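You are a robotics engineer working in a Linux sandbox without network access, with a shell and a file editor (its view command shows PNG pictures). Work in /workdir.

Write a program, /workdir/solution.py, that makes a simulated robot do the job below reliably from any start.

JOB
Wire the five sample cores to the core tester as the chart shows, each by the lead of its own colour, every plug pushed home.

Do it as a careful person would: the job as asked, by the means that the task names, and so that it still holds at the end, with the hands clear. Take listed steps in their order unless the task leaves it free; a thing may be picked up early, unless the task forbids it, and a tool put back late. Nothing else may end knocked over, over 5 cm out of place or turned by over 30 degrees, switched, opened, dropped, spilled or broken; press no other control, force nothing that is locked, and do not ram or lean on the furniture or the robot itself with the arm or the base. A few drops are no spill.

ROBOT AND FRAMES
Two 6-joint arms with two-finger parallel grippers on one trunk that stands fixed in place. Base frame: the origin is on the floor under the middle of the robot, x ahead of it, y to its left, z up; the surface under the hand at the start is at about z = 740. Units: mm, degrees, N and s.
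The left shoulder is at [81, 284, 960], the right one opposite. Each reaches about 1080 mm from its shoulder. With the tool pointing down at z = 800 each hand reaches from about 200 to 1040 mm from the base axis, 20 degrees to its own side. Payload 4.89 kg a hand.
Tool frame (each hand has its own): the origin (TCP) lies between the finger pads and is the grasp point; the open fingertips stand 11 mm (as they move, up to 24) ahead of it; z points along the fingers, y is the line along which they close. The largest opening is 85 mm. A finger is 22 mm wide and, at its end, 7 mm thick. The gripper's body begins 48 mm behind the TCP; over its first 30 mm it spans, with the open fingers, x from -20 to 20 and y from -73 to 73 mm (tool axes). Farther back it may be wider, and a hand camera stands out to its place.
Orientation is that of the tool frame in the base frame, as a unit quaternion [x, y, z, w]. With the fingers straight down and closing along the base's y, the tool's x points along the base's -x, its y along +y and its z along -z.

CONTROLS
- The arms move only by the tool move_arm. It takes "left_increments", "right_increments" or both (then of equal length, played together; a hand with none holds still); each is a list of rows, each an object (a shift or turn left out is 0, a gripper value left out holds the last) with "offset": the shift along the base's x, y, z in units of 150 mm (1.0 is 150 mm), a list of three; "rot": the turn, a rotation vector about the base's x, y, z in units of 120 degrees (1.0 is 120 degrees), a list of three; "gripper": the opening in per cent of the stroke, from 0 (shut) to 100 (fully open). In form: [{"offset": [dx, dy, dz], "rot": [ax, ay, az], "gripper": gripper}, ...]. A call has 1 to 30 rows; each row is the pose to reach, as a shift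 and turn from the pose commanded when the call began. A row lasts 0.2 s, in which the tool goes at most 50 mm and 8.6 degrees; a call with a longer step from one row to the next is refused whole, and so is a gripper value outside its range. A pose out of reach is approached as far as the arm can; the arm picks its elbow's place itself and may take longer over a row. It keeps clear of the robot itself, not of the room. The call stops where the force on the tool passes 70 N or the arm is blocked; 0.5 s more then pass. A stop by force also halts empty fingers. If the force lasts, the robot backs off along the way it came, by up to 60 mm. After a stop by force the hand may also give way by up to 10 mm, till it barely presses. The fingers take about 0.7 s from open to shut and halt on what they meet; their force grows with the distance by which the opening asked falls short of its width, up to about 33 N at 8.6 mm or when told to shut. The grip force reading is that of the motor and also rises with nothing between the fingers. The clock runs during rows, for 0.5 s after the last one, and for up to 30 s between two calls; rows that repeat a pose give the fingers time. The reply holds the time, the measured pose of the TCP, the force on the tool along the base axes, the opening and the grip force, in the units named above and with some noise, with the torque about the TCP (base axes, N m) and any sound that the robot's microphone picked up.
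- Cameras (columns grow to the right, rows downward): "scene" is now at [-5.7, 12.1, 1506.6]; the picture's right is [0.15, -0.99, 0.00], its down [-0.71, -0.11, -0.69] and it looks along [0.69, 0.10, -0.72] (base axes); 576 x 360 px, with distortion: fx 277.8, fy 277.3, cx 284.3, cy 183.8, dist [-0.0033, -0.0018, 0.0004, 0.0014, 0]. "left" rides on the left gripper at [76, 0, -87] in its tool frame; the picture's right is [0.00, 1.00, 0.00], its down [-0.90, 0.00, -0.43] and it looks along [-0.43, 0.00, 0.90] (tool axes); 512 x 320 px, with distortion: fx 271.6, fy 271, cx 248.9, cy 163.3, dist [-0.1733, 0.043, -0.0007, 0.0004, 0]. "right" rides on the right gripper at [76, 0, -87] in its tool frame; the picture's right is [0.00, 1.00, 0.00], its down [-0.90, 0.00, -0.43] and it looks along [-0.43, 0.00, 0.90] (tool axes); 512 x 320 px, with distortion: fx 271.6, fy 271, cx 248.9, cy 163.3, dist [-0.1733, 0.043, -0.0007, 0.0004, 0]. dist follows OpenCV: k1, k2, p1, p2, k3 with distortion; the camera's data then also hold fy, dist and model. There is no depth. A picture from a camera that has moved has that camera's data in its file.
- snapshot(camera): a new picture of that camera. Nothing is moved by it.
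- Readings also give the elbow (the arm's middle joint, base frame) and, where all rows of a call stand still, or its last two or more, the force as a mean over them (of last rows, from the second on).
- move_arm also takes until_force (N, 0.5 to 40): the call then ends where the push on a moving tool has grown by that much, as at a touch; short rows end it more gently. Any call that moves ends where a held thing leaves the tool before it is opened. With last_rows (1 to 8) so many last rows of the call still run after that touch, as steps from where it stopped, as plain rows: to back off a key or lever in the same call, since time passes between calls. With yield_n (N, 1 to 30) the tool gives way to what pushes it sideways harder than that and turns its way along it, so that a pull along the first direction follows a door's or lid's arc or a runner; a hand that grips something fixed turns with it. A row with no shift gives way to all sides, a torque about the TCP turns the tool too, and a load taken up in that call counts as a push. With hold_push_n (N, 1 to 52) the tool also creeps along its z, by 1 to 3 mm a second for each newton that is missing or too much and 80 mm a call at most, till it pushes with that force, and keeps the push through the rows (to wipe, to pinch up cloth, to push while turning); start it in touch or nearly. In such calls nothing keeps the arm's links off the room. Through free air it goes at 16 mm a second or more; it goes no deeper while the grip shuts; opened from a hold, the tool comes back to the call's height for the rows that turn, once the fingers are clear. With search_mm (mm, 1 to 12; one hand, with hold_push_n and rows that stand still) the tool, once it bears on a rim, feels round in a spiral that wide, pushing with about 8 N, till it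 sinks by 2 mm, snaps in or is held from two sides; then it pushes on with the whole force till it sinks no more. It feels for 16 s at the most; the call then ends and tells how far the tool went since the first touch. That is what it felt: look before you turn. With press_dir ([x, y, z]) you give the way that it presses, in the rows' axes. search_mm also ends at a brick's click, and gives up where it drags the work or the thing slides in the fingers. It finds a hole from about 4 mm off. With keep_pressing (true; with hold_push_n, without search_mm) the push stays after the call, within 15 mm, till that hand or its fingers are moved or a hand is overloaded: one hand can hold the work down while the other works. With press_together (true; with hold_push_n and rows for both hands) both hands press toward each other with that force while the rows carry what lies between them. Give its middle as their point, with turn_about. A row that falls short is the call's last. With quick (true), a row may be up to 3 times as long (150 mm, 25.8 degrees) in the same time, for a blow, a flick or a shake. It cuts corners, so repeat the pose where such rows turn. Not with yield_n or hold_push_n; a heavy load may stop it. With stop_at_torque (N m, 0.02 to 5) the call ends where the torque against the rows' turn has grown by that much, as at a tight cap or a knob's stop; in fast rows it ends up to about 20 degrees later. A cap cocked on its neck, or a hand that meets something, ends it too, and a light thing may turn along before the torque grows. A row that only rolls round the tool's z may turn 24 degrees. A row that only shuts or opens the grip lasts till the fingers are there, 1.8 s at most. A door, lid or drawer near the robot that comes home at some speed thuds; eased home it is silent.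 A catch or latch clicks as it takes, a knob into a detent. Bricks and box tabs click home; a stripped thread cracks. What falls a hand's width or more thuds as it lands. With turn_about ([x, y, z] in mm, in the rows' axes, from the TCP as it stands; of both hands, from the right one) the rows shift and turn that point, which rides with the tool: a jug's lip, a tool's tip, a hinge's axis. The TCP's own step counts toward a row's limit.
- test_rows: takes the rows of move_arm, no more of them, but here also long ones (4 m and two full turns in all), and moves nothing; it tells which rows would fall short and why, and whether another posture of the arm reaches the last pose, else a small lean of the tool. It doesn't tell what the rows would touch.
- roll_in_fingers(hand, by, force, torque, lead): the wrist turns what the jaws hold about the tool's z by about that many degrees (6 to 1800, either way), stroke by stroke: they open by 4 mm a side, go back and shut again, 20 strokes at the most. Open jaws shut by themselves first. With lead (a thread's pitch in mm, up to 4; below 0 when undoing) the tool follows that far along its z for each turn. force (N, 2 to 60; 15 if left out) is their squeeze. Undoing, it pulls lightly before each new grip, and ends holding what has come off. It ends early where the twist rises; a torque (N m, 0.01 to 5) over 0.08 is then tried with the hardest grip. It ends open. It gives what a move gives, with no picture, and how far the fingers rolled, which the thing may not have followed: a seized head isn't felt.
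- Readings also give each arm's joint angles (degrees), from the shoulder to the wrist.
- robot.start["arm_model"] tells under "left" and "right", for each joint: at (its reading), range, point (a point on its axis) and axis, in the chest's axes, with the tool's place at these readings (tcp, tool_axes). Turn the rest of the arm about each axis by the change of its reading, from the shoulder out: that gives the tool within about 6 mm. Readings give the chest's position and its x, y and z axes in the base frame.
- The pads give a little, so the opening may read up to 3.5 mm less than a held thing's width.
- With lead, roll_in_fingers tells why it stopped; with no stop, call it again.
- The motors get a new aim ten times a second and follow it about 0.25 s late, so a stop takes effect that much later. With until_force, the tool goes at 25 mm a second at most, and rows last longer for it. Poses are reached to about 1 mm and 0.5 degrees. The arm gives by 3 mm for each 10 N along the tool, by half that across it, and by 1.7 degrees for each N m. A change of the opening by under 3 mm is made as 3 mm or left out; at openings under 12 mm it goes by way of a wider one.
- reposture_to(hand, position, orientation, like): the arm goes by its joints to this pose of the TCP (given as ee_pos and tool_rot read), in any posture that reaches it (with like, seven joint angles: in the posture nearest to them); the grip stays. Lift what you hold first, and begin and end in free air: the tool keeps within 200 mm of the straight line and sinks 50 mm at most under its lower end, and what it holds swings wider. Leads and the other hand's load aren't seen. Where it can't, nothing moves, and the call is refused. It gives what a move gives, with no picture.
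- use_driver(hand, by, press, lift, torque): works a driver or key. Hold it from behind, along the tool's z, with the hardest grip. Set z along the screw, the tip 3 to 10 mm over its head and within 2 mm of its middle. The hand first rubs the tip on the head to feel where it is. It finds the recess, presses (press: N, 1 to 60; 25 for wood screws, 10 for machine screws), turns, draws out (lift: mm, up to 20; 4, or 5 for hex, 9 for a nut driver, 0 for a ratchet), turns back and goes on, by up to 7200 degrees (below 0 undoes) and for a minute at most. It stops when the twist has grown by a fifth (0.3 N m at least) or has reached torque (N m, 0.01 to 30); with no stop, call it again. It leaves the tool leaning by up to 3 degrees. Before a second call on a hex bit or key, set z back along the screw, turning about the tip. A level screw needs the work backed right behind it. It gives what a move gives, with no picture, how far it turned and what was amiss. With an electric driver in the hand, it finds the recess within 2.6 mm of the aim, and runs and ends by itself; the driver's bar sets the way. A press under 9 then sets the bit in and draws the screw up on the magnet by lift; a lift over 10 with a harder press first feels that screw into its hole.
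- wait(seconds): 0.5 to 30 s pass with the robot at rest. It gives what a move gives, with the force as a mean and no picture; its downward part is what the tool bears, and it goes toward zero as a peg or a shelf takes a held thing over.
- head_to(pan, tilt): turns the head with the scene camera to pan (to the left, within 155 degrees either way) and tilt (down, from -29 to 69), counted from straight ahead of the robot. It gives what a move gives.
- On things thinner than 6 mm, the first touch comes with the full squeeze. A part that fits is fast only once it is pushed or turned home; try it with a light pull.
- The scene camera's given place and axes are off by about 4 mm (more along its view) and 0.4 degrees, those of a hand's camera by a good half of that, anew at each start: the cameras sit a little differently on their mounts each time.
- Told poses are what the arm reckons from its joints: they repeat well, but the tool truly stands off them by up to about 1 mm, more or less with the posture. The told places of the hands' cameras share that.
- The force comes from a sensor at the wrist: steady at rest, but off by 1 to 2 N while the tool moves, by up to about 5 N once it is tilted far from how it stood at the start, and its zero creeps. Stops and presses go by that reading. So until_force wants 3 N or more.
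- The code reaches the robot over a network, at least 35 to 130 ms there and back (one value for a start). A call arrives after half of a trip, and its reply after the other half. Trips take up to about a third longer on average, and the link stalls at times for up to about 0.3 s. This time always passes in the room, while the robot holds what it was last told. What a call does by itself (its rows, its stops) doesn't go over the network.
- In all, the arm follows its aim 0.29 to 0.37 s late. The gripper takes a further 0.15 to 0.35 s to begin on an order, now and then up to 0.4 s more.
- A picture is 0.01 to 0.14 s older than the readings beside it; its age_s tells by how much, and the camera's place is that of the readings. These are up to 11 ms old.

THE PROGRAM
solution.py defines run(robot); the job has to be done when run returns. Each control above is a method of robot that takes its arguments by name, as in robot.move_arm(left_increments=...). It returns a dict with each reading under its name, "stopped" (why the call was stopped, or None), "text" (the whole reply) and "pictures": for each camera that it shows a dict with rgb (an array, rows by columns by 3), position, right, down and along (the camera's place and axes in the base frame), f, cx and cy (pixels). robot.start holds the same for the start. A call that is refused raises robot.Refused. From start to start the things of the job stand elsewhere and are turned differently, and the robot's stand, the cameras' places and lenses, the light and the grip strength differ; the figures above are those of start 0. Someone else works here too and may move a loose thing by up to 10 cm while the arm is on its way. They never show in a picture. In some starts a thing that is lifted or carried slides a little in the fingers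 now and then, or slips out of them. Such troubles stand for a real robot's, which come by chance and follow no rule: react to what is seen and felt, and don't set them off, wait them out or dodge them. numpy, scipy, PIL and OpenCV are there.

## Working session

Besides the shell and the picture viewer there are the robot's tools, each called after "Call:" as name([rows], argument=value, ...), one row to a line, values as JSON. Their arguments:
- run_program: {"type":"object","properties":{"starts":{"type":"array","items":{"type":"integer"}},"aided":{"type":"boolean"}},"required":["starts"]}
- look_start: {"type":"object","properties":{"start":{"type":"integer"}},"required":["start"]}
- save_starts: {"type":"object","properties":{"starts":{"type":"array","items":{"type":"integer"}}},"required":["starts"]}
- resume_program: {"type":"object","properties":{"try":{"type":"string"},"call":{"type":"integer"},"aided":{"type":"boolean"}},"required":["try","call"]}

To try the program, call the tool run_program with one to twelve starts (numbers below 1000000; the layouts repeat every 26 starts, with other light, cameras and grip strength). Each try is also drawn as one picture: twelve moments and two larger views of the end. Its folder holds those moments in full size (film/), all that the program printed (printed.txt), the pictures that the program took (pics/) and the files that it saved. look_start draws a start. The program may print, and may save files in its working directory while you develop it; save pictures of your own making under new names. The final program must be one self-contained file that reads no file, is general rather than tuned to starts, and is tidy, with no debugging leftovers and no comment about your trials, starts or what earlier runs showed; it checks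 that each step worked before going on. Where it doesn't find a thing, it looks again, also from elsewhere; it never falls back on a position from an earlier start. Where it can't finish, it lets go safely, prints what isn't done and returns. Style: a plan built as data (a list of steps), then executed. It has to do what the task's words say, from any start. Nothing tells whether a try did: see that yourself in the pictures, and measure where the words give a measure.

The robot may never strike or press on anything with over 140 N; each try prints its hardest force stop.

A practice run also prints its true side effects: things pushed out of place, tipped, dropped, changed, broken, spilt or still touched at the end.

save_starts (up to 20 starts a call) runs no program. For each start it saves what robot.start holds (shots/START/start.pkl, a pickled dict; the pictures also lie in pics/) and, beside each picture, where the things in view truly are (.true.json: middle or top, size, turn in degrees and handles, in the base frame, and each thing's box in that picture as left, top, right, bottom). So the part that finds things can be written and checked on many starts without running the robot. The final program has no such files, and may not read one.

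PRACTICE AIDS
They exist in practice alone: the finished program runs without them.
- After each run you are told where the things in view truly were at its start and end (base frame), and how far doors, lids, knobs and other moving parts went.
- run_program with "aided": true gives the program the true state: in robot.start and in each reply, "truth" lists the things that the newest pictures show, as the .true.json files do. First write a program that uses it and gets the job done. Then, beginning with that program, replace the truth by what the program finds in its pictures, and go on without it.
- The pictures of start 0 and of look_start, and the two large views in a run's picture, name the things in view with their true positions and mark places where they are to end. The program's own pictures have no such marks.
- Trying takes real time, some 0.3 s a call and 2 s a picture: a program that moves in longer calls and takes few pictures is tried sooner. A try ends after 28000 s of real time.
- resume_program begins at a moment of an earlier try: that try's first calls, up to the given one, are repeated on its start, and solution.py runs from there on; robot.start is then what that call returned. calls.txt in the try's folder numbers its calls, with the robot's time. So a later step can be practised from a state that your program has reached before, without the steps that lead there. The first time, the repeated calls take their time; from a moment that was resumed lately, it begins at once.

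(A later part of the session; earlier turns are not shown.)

```bash
cd /workdir && ls -la . dev tmp runs && cat dev/p1_vision.py
```

```text
.:
total 40
drwxr-xr-x  8 agent agent 4096 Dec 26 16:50 .
drwxr-xr-x 22 root  root  4096 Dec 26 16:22 ..
drwxr-xr-x  3 agent agent 4096 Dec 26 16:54 dev
drwxr-xr-x  2 agent agent 4096 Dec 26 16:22 pics
drwxr-xr-x 17 agent agent 4096 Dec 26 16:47 runs
drwxr-xr-x 28 agent agent 4096 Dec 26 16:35 shots
-rw-r--r--  1 agent agent  511 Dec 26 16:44 solution.py
drwxr-xr-x  3 agent agent 4096 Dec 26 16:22 start0
drwxr-xr-x  2 agent agent 4096 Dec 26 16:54 tmp

dev:
total 44
drwxr-xr-x 3 agent agent  4096 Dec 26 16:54 .
drwxr-xr-x 8 agent agent  4096 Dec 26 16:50 ..
drwxr-xr-x 2 agent agent  4096 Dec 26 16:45 __pycache__
-rw-r--r-- 1 agent agent  2962 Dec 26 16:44 base.py
-rw-r--r-- 1 agent agent  1138 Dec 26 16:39 cam.py
-rw-r--r-- 1 agent agent 17778 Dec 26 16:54 p1_vision.py
-rw-r--r-- 1 agent agent  2909 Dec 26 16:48 vis.py

runs:
total 68
drwxr-xr-x 17 agent agent 4096 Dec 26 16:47 .
drwxr-xr-x  8 agent agent 4096 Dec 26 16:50 ..
drwxr-xr-x  3 agent agent 4096 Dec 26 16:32 002_start1
drwxr-xr-x  4 agent agent 4096 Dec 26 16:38 004_start0
drwxr-xr-x  4 agent agent 4096 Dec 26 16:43 005_start0
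drwxr-xr-x  4 agent agent 4096 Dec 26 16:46 006_start0
drwxr-xr-x  4 agent agent 4096 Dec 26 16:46 006_start1
drwxr-xr-x  4 agent agent 4096 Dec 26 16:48 006_start10
drwxr-xr-x  4 agent agent 4096 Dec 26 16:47 006_start11
drwxr-xr-x  4 agent agent 4096 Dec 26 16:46 006_start2
drwxr-xr-x  4 agent agent 4096 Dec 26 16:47 006_start3
drwxr-xr-x  4 agent agent 4096 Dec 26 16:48 006_start4
drwxr-xr-x  4 agent agent 4096 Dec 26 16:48 006_start5
drwxr-xr-x  4 agent agent 4096 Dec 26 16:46 006_start6
drwxr-xr-x  4 agent agent 4096 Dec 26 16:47 006_start7
drwxr-xr-x  4 agent agent 4096 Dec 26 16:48 006_start8
drwxr-xr-x  4 agent agent 4096 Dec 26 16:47 006_start9

tmp:
total 23752
drwxr-xr-x 2 agent agent    4096 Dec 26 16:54 .
drwxr-xr-x 8 agent agent    4096 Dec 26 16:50 ..
-rw-r--r-- 1 agent agent 1861982 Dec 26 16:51 a.png
-rw-r--r-- 1 agent agent  825988 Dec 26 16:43 b.png
-rw-r--r-- 1 agent agent  432320 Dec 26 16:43 b1.png
-rw-r--r-- 1 agent agent  384947 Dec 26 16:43 b2.png
-rw-r--r-- 1 agent agent    3669 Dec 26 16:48 boxes.pkl
-rw-r--r-- 1 agent agent 1429270 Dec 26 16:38 c.png
-rw-r--r-- 1 agent agent   12947 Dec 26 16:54 cal.pkl
-rw-r--r-- 1 agent agent     492 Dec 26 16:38 grid.py
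-rw-r--r-- 1 agent agent 3483541 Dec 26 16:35 h0.png
-rw-r--r-- 1 agent agent 3546830 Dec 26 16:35 h1.png
-rw-r--r-- 1 agent agent 2755125 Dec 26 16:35 m0.png
-rw-r--r-- 1 agent agent 2940184 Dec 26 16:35 m1.png
-rw-r--r-- 1 agent agent 2851357 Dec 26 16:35 m2.png
-rw-r--r-- 1 agent agent 2792232 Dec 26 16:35 m3.png
-rw-r--r-- 1 agent agent  952372 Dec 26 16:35 m4.png
-rw-r--r-- 1 agent agent     808 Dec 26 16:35 mont.py
-rw-r--r-- 1 agent agent    1043 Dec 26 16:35 stat.py
-rw-r--r-- 1 agent agent    2357 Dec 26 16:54 t.py
-rw-r--r-- 1 agent agent     263 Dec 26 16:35 up.py
"""Wire the five sample cores to the core tester, each by the lead of its own colour."""
from collections import namedtuple
from dataclasses import dataclass, replace

import cv2
import numpy as np
from scipy.optimize import least_squares, linear_sum_assignment
from scipy.spatial.transform import Rotation

# The test chart: colour of the core and its lead -> tester channel (counted from the left).
CHART = {"brown": 1, "black": 2, "grey": 3, "blue": 4, "green": 5}
COLOURS = list(CHART)
HANDS = ("left", "right")
SIDE = {"left": 1, "right": -1}
UP = np.array([0.0, 0.0, 1.0])

# Sizes in mm. Places along a plug count from its middle toward the pin.
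TABLE = 740.0
SOCKET_HEIGHT, SOCKET_PITCH, DISC_RADIUS = 44.0, 42.0, 11.0
BOX_HALF_WIDTH, BOX_DEPTH, BOX_HEIGHT = 112.0, 110.0, 112.0
PLUG_RADIUS, CABLE_RADIUS = 6.5, 2.2
PIN_TIP, BODY_FRONT, BODY_REAR, BOOT_END = 26.0, 10.0, -18.0, -27.0
LEAD_LENGTH = 516.0


# ---------------------------------------------------------------- geometry

def unit(v):
    return v / np.linalg.norm(v, axis=-1, keepdims=True)


def heading(yaw):
    a = np.radians(yaw)
    return np.stack([np.cos(a), np.sin(a), 0 * a], -1)


def yaw_of(v):
    return float(np.degrees(np.arctan2(v[1], v[0])))


def wrap(angle):
    return (angle + 180) % 360 - 180


def ramp(x, low, high):
    return np.clip((x - low) / (high - low), 0, 1)


def grid(*axes):
    return np.stack(np.meshgrid(*axes, indexing="ij"), -1).reshape(-1, len(axes))


def span(half, step):
    n = round(half / step)
    return np.arange(-n, n + 1) * float(step)


def fingertip(width):
    """How far the fingertips stand ahead of the TCP at an opening."""
    return np.sqrt(57.15 ** 2 - (width / 2 - 5.7) ** 2) - 33.25


# ---------------------------------------------------------------- pictures

@dataclass
class View:
    """A picture with its camera; the columns of axes are right, down and along."""
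    rgb: np.ndarray
    position: np.ndarray
    axes: np.ndarray
    matrix: np.ndarray
    dist: np.ndarray

    @staticmethod
    def of(pic):
        matrix = np.array([[pic["f"], 0, pic["cx"]], [0, pic.get("fy", pic["f"]), pic["cy"]], [0, 0, 1.0]])
        axes = np.stack([pic["right"], pic["down"], pic["along"]], 1).astype(float)
        return View(np.asarray(pic["rgb"], np.float32), np.asarray(pic["position"], float), axes, matrix,
                    np.asarray(pic.get("dist", np.zeros(5)), float))

    def shifted(self, error):
        """The view with the camera moved (mm) and turned (degrees) in its own axes."""
        turn = Rotation.from_rotvec(np.radians(error[3:6])).as_matrix()
        return replace(self, position=self.position + self.axes @ error[:3], axes=self.axes @ turn)

    def project(self, points):
        local = (points - self.position) @ self.axes
        depth = np.maximum(local[..., 2], 1.0)
        x, y = np.clip(local[..., 0] / depth, -2, 2), np.clip(local[..., 1] / depth, -2, 2)
        k1, k2, p1, p2, k3 = self.dist
        r = x * x + y * y
        gain = 1 + r * (k1 + r * (k2 + r * k3))
        bent = np.stack([x * gain + 2 * p1 * x * y + p2 * (r + 2 * x * x),
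                         y * gain + p1 * (r + 2 * y * y) + 2 * p2 * x * y], -1)
        return bent * self.matrix.diagonal()[:2] + self.matrix[:2, 2]

    def rays(self, pixels):
        flat = np.asarray(pixels, float).reshape(-1, 1, 2)
        xy = cv2.undistortPointsIter(flat, self.matrix, self.dist, None, None, (3, 20, 1e-8))[:, 0]
        return (np.c_[xy, np.ones(len(xy))] @ self.axes.T).reshape(np.shape(pixels)[:-1] + (3,))

    def on_plane(self, pixels, point, normal):
        rays = self.rays(pixels)
        return self.position + rays * (((point - self.position) @ normal) / (rays @ normal))[..., None]

    def holds(self, pixels, margin=2):
        size = np.array(self.rgb.shape[1::-1])
        return ((pixels > margin) & (pixels < size - 1 - margin)).all(-1)


def sample(image, pixels):
    """Bilinear samples of an image at an array of (column, row) places."""
    flat = np.asarray(pixels, np.float32).reshape(-1, 2)
    block = np.pad(flat, ((0, -len(flat) % 1024), (0, 0))).reshape(-1, 1024, 2)
    values = cv2.remap(image, block, None, cv2.INTER_LINEAR, borderMode=cv2.BORDER_REPLICATE)
    return values.reshape((-1,) + image.shape[2:])[:len(flat)].reshape(np.shape(pixels)[:-1] + image.shape[2:])


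def rising_edge(profiles, offsets):
    """Where each profile rises most steeply, and by how much."""
    rise = profiles[..., 4:] - profiles[..., :-4]
    peak = rise.max(-1)
    weight = np.maximum(rise - 0.6 * np.abs(peak[..., None]), 0) + 1e-6
    return (weight * offsets[2:-2]).sum(-1) / weight.sum(-1), peak


# ---------------------------------------------------------------- sockets and camera mounts

@dataclass
class Box:
    """A box by the middle of its row of sockets and the heading in which plugs go in."""
    middle: np.ndarray
    yaw: float

    @property
    def inward(self):
        return heading(self.yaw)

    @property
    def leftward(self):
        return heading(self.yaw + 90)

    def socket(self, index):
        return self.middle + np.multiply.outer((2 - np.asarray(index)) * SOCKET_PITCH, self.leftward)

    def rings(self, radii, count):
        """Points round the sockets, by socket, direction and radius."""
        a = np.linspace(0, 2 * np.pi, count, endpoint=False)[:, None]
        outward = np.cos(a) * self.leftward + np.sin(a) * UP
        return self.socket(np.arange(5))[:, None, None] + outward[None, :, None] * radii[..., None]


def spot_box(view, polarity):
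    """The best row of five discs that are lighter (+1) or darker (-1) than their panel, and its score of 5."""
    xs, ys = view.position[0] + np.arange(110, 400, 2.0), view.position[1] + span(340, 2)
    places = grid(xs, ys, [TABLE + SOCKET_HEIGHT]).reshape(len(xs), len(ys), 1, 3)
    a = np.radians(np.arange(15, 360, 30))
    ring = np.stack([0 * a, np.cos(a), np.sin(a)], -1)
    red = np.log(view.rgb[..., 0] + 12)
    outer = view.project(places + 14.5 * ring)
    contrast = polarity * (sample(red, view.project(places + 7 * ring)) - sample(red, outer))
    weakest = np.sort(contrast, -1)[..., :4].mean(-1)
    discs = (ramp(weakest, 0, 0.5 if polarity > 0 else 0.25) * view.holds(outer).all(-1)).astype(np.float32)
    best = (None, 0.0)
    for yaw in span(24, 2):
        dx, dy, _ = heading(yaw + 90) * SOCKET_PITCH / 2
        row = sum(cv2.warpAffine(discs, np.array([[1, 0, k * dy], [0, 1, k * dx]]), discs.shape[::-1])
                  for k in range(-2, 3))
        row = cv2.GaussianBlur(row, (0, 0), 1)
        at = np.unravel_index(row.argmax(), row.shape)
        if row[at] > best[1]:
            best = (Box(places[at][0], yaw), float(row[at]))
    return best


def disc_rims(view, box, polarity, reach):
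    """Pixels on the rims of the socket discs, and the socket that each belongs to."""
    radii = DISC_RADIUS + span(reach, 0.25)
    pixels = view.project(box.rings(radii, 24))
    red = sample(view.rgb[..., 0].copy(), pixels)
    radius, _ = rising_edge(-polarity * red, radii)
    clear = (polarity * np.log((red[..., 0] + 12) / (red[..., -1] + 12)) > 0.08) & view.holds(pixels).all(-1)
    return view.project(box.rings(radius[..., None], 24))[:, :, 0][clear], np.nonzero(clear)[0]


def pad_edges(camera, width):
    """Points on the finger pads' edges (tool frame), their pixels, and picture normals toward the lighter side."""
    inner, tip = width / 2, fingertip(width) - 0.9
    lines = [((11, inner + 2, tip), (11, inner + 6, tip), 6, (0, 0, 1)),
             ((-11, inner + 0.4, tip - 8), (-11, inner + 0.4, tip - 33), 8, (0, -1, 0)),
             ((11, inner + 7.1, tip - 16), (11, inner + 7.1, tip - 34), 7, (0, -1, 0)),
             ((11, inner + 1.9, tip - 4), (11, inner + 1.9, tip - 34), 9, (0, 1, 0))]
    rows = np.array([np.array([point, unit(np.subtract(end, start)), lighter]) * [1, side, 1]
                     for side in (-1, 1) for start, end, count, lighter in lines
                     for point in np.linspace(start, end, count)])
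    points = rows[:, 0]
    pixels = camera.project(points)
    along = unit(camera.project(points + 0.1 * rows[:, 1]) - pixels)
    lighter = camera.project(points + 0.1 * rows[:, 2]) - pixels
    return points, pixels, unit(lighter - along * (lighter * along).sum(1, keepdims=True))


def measure_pads(pad_views, error, reach):
    """The pad edges as they appear in (view in the tool frame, opening) pairs."""
    models = [(view, view.rgb.mean(2), *pad_edges(view.shifted(error), width)) for view, width in pad_views]
    shifts = grid(span(reach, 1), span(reach, 1))[:, None]
    match = sum(np.clip(np.log((sample(grey, pixels + shifts + 1.2 * normals) + 12)
                               / (sample(grey, pixels + shifts - 1.2 * normals) + 12)), -0.2, 0.4).sum(1)
                for _, grey, _, pixels, normals in models)
    offsets, found = span(3, 0.25), []
    for view, grey, points, pixels, normals in models:
        pixels = pixels + shifts[match.argmax()]
        at, rise = rising_edge(sample(grey, pixels[:, None] + offsets[:, None] * normals[:, None]), offsets)
        found.append((view, points[rise > 4], (pixels + at[:, None] * normals)[rise > 4], normals[rise > 4]))
    return found


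def calibrate(pad_views, box_views, box, polarity):
    """Fit a hand camera's mounting error and a box's place to the pad edges and the disc rims together.

    Returns the error, the box and the share of the rim points that agree.
    """
    def misfit(state):
        error, model = state[:6], Box(state[6:9], state[9])
        parts = [error[:3] / 2.5, error[3:] / 0.3, (state[10:] - DISC_RADIUS) / 0.3,
                 [(state[8] - TABLE - SOCKET_HEIGHT) / 3]]
        parts += [((view.shifted(error).project(points) - pixels) * normals).sum(1)
                  for view, points, pixels, normals in pads]
        for view, pixels, index in rims:
            hits = view.shifted(error).on_plane(pixels, model.middle, model.inward)
            parts.append(np.linalg.norm(hits - model.socket(index), axis=1) - state[10:][index])
        return np.concatenate(parts)

    state = np.r_[np.zeros(6), box.middle, box.yaw, [DISC_RADIUS] * 5]
    for pad_reach, rim_reach, count in ((16, 0, 0), (1, 6, 1), (0, 5, None), (0, 2.5, None), (0, 2, None)):
        pads = measure_pads(pad_views, state[:6], pad_reach)
        rims = [(view, *disc_rims(view.shifted(state[:6]), Box(state[6:9], state[9]), polarity, rim_reach))
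                for view in box_views[:count]]
        rims = [rim for rim in rims if len(rim[2])]
        state = least_squares(misfit, state, loss="soft_l1", f_scale=0.4, max_nfev=25).x
    points = sum(len(index) for _, _, index in rims)
    agreeing = (np.abs(misfit(state)[-points:]) < 0.6).sum() if points else 0
    return state[:6], Box(state[6:9], state[9]), agreeing / (120 * len(box_views))


# Logarithmic colour against a light ground: lightness, red over green, blue over green.
TINTS = {"brown": (-0.8, 0.35, -0.15), "black": (-1.2, 0.0, 0.08), "grey": (-0.38, -0.03, 0.07),
         "blue": (-0.65, -0.4, 0.7), "green": (-0.7, -0.78, -0.44)}


def tint(rgb, ground):
    d = np.log(rgb + 8) - np.log(ground + 8)
    return d.mean(-1), d[..., 0] - d[..., 1], d[..., 2] - d[..., 1]


def core_sockets(view, box):
    """Which socket of the sample block has which colour."""
    rings = np.median(sample(view.rgb, view.project(box.rings(np.array([7.0, 14.5]), 24))), axis=1)
    seen = np.stack(tint(rings[:, 0], rings[:, 1]), -1)
    cost = ((np.array([TINTS[c] for c in COLOURS])[:, None] - seen) ** 2).sum(-1)
    return {COLOURS[c]: int(s) for c, s in zip(*linear_sum_assignment(cost))}


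# ---------------------------------------------------------------- plugs on the bench

@dataclass
class Plug:
    colour: str
    middle: np.ndarray
    axis: np.ndarray
    score: float = 0.0


def bench_mask(view, boxes):
    """The pixels that look at the bench: above the fingers in the picture, and not at a box."""
    height, width = view.rgb.shape[:2]
    mask = np.ones((height, width), np.uint8)
    mask[int(0.585 * height):] = 0
    for box in boxes:
        steps = grid(np.linspace(0, BOX_DEPTH, 8), np.linspace(-1, 1, 16) * BOX_HALF_WIDTH, [0, 40, 80, BOX_HEIGHT])
        corners = box.middle - SOCKET_HEIGHT * UP + steps @ np.array([box.inward, box.leftward, UP])
        pixels = view.project(corners).reshape(8, 16, 4, 2)
        ahead = (((corners - view.position) @ view.axes[:, 2]) > 20).reshape(8, 16, 4)
        for i, j in grid(range(7), range(15)):
            cell = pixels[i:i + 2, j:j + 2][ahead[i:i + 2, j:j + 2]]
            if len(cell) > 2:
                cv2.fillConvexPoly(mask, cv2.convexHull(np.round(cell).astype(np.int32)), 0)
    return mask > 0


def colour_maps(view, mask, scale):
    """For each lead colour, how much each pixel looks like it; scale is in pixels per mm."""
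    rgb = cv2.GaussianBlur(view.rgb, (0, 0), max(0.6, 0.5 * scale))
    filled = np.where(mask[..., None], rgb, np.median(rgb[mask], axis=0))
    small = cv2.resize(filled, None, fx=0.5 / scale, fy=0.5 / scale, interpolation=cv2.INTER_AREA)
    ground = cv2.medianBlur(np.round(small).astype(np.uint8), 25).astype(np.float32)
    ground = cv2.resize(cv2.GaussianBlur(ground, (0, 0), 2), rgb.shape[1::-1])
    light, red, blue = tint(rgb, ground)
    maps = {"green": ramp(-(red + blue) / 2, 0.15, 0.4), "blue": ramp(blue - red / 2, 0.25, 0.6),
            "brown": ramp(red - blue / 2, 0.12, 0.3) * ramp(-light, 0.1, 0.3)}
    neutral = 1 - np.max(list(maps.values()), axis=0)
    maps["black"] = ramp(-light, 0.55, 0.9) * neutral
    maps["grey"] = (ramp(blue - red, 0.015, 0.075) * ramp(-light, 0.0, 0.15) * ramp(-light, 0.95, 0.7)
                    * ramp(blue - red, 0.4, 0.25) * neutral)
    return {colour: (image * mask).astype(np.float32) for colour, image in maps.items()}


def plug_pattern():
    """Rows of (along, across, cap, weight); cap is the part that stretches along the axis in a slanting view."""
    def rim(place, radius, sign):
        return [(place, radius * np.sin(a), sign * radius * np.cos(a)) for a in np.radians([-50, -25, 0, 25, 50])]

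    def sides(places, radius):
        return [(s, side * radius, 0) for s in places for side in (-1, 1)]

    body = np.linspace(BODY_REAR + 1.5, BODY_FRONT - 1.5, 10)
    front_in = [(s - 1.3, t * 0.8, c) for s, t, c in rim(BODY_FRONT, PLUG_RADIUS, 1)]
    front_out = [(s + 1.3, t, c) for s, t, c in rim(BODY_FRONT, PLUG_RADIUS, 1) if abs(t) > 1]
    groups = [(sides(body, 5.2) + sides(body, 2), 0.5), (sides(body, 8) + sides(body, 9.5), -0.5),
              (front_in, 0.2), (front_out + sides([15, 18], 4.5), -0.2),
              (sides([-21, -24], 1.8) + sides([-28, -32, -36], 0.6), 0.3),
              (sides([-23, -26, -30], 6) + sides([-34], 5), -0.3)]
    return np.array([(*point, weight / len(points)) for points, weight in groups for point in points])


PLUG_PATTERN = plug_pattern()


def pattern_pixels(view, middles, axes, pattern):
    """Where pattern rows (along, across, cap) fall in the picture, for each pose of a plug."""
    sight = unit(middles - view.position)
    across = np.cross(axes, sight)
    sine = np.linalg.norm(across, axis=1, keepdims=True)
    slant = np.abs((axes * sight).sum(1, keepdims=True)) / sine
    along = pattern[:, 0] + slant * pattern[:, 2]
    return view.project(middles[:, None] + along[..., None] * axes[:, None]
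                        + pattern[:, 1, None] * (across / sine)[:, None])


def fit_lying_plug(view, image, colour, place):
    """The pose of a plug lying near a place that best matches a colour map."""
    state = np.array([place[0], place[1], 0.0])
    for steps in (grid(span(10, 2.5), span(10, 2.5), np.arange(0, 360, 12)),
                  grid(span(3, 1), span(3, 1), span(9, 3)), grid(span(1.2, 0.3), span(1.2, 0.3), span(3, 1))):
        poses = state + steps
        middles = np.c_[poses[:, :2], np.full(len(poses), TABLE + PLUG_RADIUS)]
        scores = sample(image, pattern_pixels(view, middles, heading(poses[:, 2]), PLUG_PATTERN)) @ PLUG_PATTERN[:, 3]
        state = poses[scores.argmax()]
    weights = np.maximum(scores - scores.max() + 0.02, 0)
    x, y, yaw = weights @ poses / weights.sum()
    return Plug(colour, np.array([x, y, TABLE + PLUG_RADIUS]), heading(yaw), float(scores.max()))


def find_plugs(view, boxes, colours):
    """The plugs of these colours that lie on the bench in a picture, best first, and the picture's colour maps."""
    level = (TABLE + PLUG_RADIUS) * UP
    mask = bench_mask(view, boxes)
    centre = view.on_plane(view.matrix[:2, 2] * [1, 0.7], level, UP)
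    scale = view.matrix[0, 0] / np.linalg.norm(centre - view.position)
    maps, plugs = colour_maps(view, mask, scale), []
    for colour in colours:
        bulk = cv2.GaussianBlur(maps[colour], (0, 0), 4 * scale)
        for _ in range(6):
            _, peak, _, pixel = cv2.minMaxLoc(bulk)
            if peak < 0.4:
                break
            cv2.circle(bulk, pixel, int(18 * scale), 0, -1)
            plug = fit_lying_plug(view, maps[colour], colour, view.on_plane(pixel, level, UP))
            ends = view.project(plug.middle + np.outer([BODY_FRONT + 5, BOOT_END], plug.axis))
            if view.holds(ends).all() and sample(mask.astype(np.float32), ends).all():
                plugs.append(plug)
    return distinct(plugs), maps


def distinct(plugs):
    """The plugs, best first, without those that lie where a better one does."""
    kept = []
    for plug in sorted(plugs, key=lambda p: -p.score):
        if all(np.linalg.norm(plug.middle - other.middle) > (25 if other.colour == plug.colour else 11)
               for other in kept):
            kept.append(plug)
    return kept
```

```bash
cd /workdir && cat dev/base.py && cat dev/cam.py && cat tmp/t.py && cat solution.py
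```

```text
import numpy as np, cv2, time, pickle, os
from scipy.spatial.transform import Rotation as Rot, Slerp

def Rz(a): return Rot.from_euler('z',a,degrees=True).as_matrix()
def Ry(a): return Rot.from_euler('y',a,degrees=True).as_matrix()
def Rx(a): return Rot.from_euler('x',a,degrees=True).as_matrix()
DOWN=np.diag([-1.,1.,-1.])
def tool(yaw=0,pitch=0,roll=0):
    # pitch>0: fingers point forward (along yaw) and down
    return Rz(yaw)@Rx(roll)@Ry(-pitch)@DOWN

class Bot:
    def __init__(s,robot):
        s.r=robot; s.last=robot.start; s.log=[]
        s.cmd={h:s.pose(h) for h in ('left','right')}
    def pose(s,h):
        return np.array(s.last[h+'_ee_pos'],float), Rot.from_quat(s.last[h+'_tool_rot']).as_matrix()
    def rows(s,h,way,n=None,step=45,turn=8,grip=None):
        p0,R0=s.cmd[h]; rows=[]; p,R=p0,R0
        for (q,Q) in way:
            rv=Rot.from_matrix(Q@R.T).as_rotvec()
            k=n or max(1,int(np.ceil(max(np.linalg.norm(q-p)/step,np.degrees(np.linalg.norm(rv))/turn))))
            for i in range(1,k+1):
                rows.append((p+(q-p)*i/k,Rot.from_rotvec(rv*i/k).as_matrix()@R))
            p,R=q,Q
        return rows
    def go(s,h,p,R=None,grip=None,step=45,turn=8,hold=0,**kw):
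        R=s.cmd[h][1] if R is None else R
        rows=s.rows(h,[(np.array(p,float),R)],step=step,turn=turn)
        rows+= [rows[-1]]*hold
        while rows:
            part,rows=rows[:30],rows[30:]
            p0,R0=s.cmd[h]
            inc=[dict(offset=((q-p0)/150).tolist(),rot=(np.degrees(Rot.from_matrix(Q@R0.T).as_rotvec())/120).tolist()) for q,Q in part]
            if grip is not None:
                for r in inc: r['gripper']=grip/0.85
            s.last=s.r.move_arm(**{h+'_increments':inc},**kw)
            s.cmd[h]=part[-1]
            if s.last['stopped']:
                s.cmd[h]=s.pose(h); print('STOP',s.last['stopped']); break
        return s.last
    def snap(s,cam,tag=''):
        r=s.r.snapshot(camera=cam); s.last=r
        s.log.append((tag,cam,r)); return r['pictures'][cam]
    def save(s):
        pickle.dump(s.log,open('log.pkl','wb'))

def both(b,targets,grip=None,step=45,turn=8,hold=0):
    n=1
    for h,(p,R) in targets.items():
        n=max(n,len(b.rows(h,[(np.array(p,float),R)],step=step,turn=turn)))
    rows={h:b.rows(h,[(np.array(p,float),R)],n=n) for h,(p,R) in targets.items()}
    for h in rows: rows[h]+=[rows[h][-1]]*hold
    for i in range(0,n+hold,30):
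        kw={}
        for h in rows:
            p0,R0=b.cmd[h]; part=rows[h][i:i+30]
            inc=[dict(offset=((q-p0)/150).tolist(),rot=(np.degrees(Rot.from_matrix(Q@R0.T).as_rotvec())/120).tolist()) for q,Q in part]
            if grip is not None:
                for r in inc: r['gripper']=grip/0.85
            kw[h+'_increments']=inc; b.cmd[h]=part[-1]
        b.last=b.r.move_arm(**kw)
        if b.last['stopped']:
            print('STOP',b.last['stopped'])
            for h in rows: b.cmd[h]=b.pose(h)
            break
import numpy as np, cv2, json
def load(path):
    c=json.load(open(path+'.json')); c={k:(np.array(v,float) if isinstance(v,list) else v) for k,v in c.items()}
    c['rgb']=cv2.imread(path+'.png')[:,:,::-1].copy(); return c
def proj(c,P):
    d=np.asarray(P,float)-c['position']; z=d@c['along']; x=d@c['right']/z; y=d@c['down']/z
    k1,k2,p1,p2,k3=c['dist']; r=x*x+y*y; g=1+r*(k1+r*(k2+r*k3))
    return np.stack([c['cx']+c['f']*(x*g+2*p1*x*y+p2*(r+2*x*x)), c['cy']+c['fy']*(y*g+p1*(r+2*y*y)+2*p2*x*y)],-1)
def ray(c,uv):
    K=np.array([[c['f'],0,c['cx']],[0,c['fy'],c['cy']],[0,0,1]])
    q=cv2.undistortPointsIter(np.array(uv,float).reshape(-1,1,2),K,c['dist'],None,None,(3,40,1e-9)).reshape(-1,2)
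    d=q[:,:1]*c['right']+q[:,1:]*c['down']+c['along']; return d/np.linalg.norm(d,axis=1,keepdims=True)
def tri(obs):
    A=np.zeros((3,3));b=np.zeros(3)
    for c,uv in obs:
        d=ray(c,uv)[0]; M=np.eye(3)-np.outer(d,d); A+=M; b+=M@c['position']
    P=np.linalg.solve(A,b); return P,[np.round(proj(c,P)-uv,2) for c,uv in obs]
def hit(c,uv,p,n):
    d=ray(c,uv); return c['position']+d*(((np.array(p)-c['position'])@n)/(d@n))[:,None]
import sys,pickle,time,json; sys.path.insert(0,'dev')
from p1_vision import *
np.set_printoptions(precision=2,suppress=True,linewidth=200)
E=[];FP=[];CAL={}
for s in range(12):
    log=pickle.load(open(f'runs/006_start{s}/log.pkl','rb')); d0=pickle.load(open(f'shots/{s}/start.pkl','rb'))
    T=json.load(open(f'shots/{s}/pics/000_scene.true.json'))['things']; truth=[]
    for x in T:
        if x['name']!='test plug': nm=x['name'].split()[0]; lead=x; continue
        P=np.array(x['centre'],float); e=min(lead['corners'],key=lambda q:np.linalg.norm(q-P)); truth.append((nm,P,yaw_of(P-e)))
    boxes={};err={}
    for h in HANDS:
        V={t:View.of(r['pictures'][c]) for t,c,r in log if c==h}
        v=View.of(d0['pictures'][h]); R=Rotation.from_quat(d0[h+'_tool_rot']).as_matrix(); cam=replace(v,position=R.T@(v.position-d0[h+'_ee_pos']),axes=R.T@v.axes)
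        pads=[(replace(cam,rgb=V[t].rgb),w) for t,w in(('near',85.1),('shut',26))]
        t0=time.time(); b,sc=spot_box(V['box'],-SIDE[h]); err[h],boxes[h],q=calibrate(pads,[V['box']],b,-SIDE[h])
        print(s,h,err[h],boxes[h].middle,'%.1f %.2f %.1fs'%(boxes[h].yaw,q,time.time()-t0),list(core_sockets(V['box'].shifted(err[h]),boxes[h]).values()) if h=='left' else '')
    CAL[s]=(err,boxes,truth)
    for t,c,r in log:
        if t not in('over','near','far'): continue
        v=View.of(r['pictures'][c]).shifted(err[c]); pl,maps=find_plugs(v,boxes.values(),COLOURS)
        for p in pl:
            nm,P,yw=min(truth,key=lambda z:np.linalg.norm(z[1]-p.middle)+20*(z[0]!=p.colour))
            if nm==p.colour and np.linalg.norm(P-p.middle)<14: E.append((t,nm,p.score,*(p.middle-P)[:2],wrap(yaw_of(p.axis)-yw),s,c))
            elif p.score>.3: FP.append((s,t,c,p.colour,round(p.score,2),p.middle[:2].round()))
        for nm,P,yw in truth:
            uv=v.project(P)
            if 35<uv[0]<477 and 15<uv[1]<172 and not any(p.colour==nm and np.linalg.norm(P-p.middle)<14 for p in pl): print('   MISS',s,t,c,nm,P,uv)
pickle.dump(CAL,open('tmp/cal.pkl','wb'))
for t in('over','near','far'):
    for c in COLOURS:
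        a=np.array([e[2:6] for e in E if e[0]==t and e[1]==c]); print(t,c,len(a),'score',np.percentile(a[:,0],[0,10,50]),'err',np.percentile(np.hypot(a[:,1],a[:,2]),[50,90,100]),'yaw',np.percentile(np.abs(a[:,3]),[50,90,100]))
print(len(FP),sorted(FP,key=lambda z:-z[4])[:15])
import sys; sys.path.insert(0,'/workdir/dev')
from base import *
def run(robot):
    b=Bot(robot)
    for tag,x,y,z,th in (('over',730,260,1040,-8),('near',690,260,930,-8),('far',800,260,930,-8),('box',740,150,890,25)):
        both(b,{'left':([x,40+y,z],tool(0,th)),'right':([x,40-y,z],tool(0,th))})
        b.snap('left',tag); b.snap('right',tag)
    both(b,{'left':([740,190,890],tool(0,25)),'right':([740,-110,890],tool(0,25))},grip=26,hold=3)
    b.snap('left','shut'); b.snap('right','shut')
    b.save()
```

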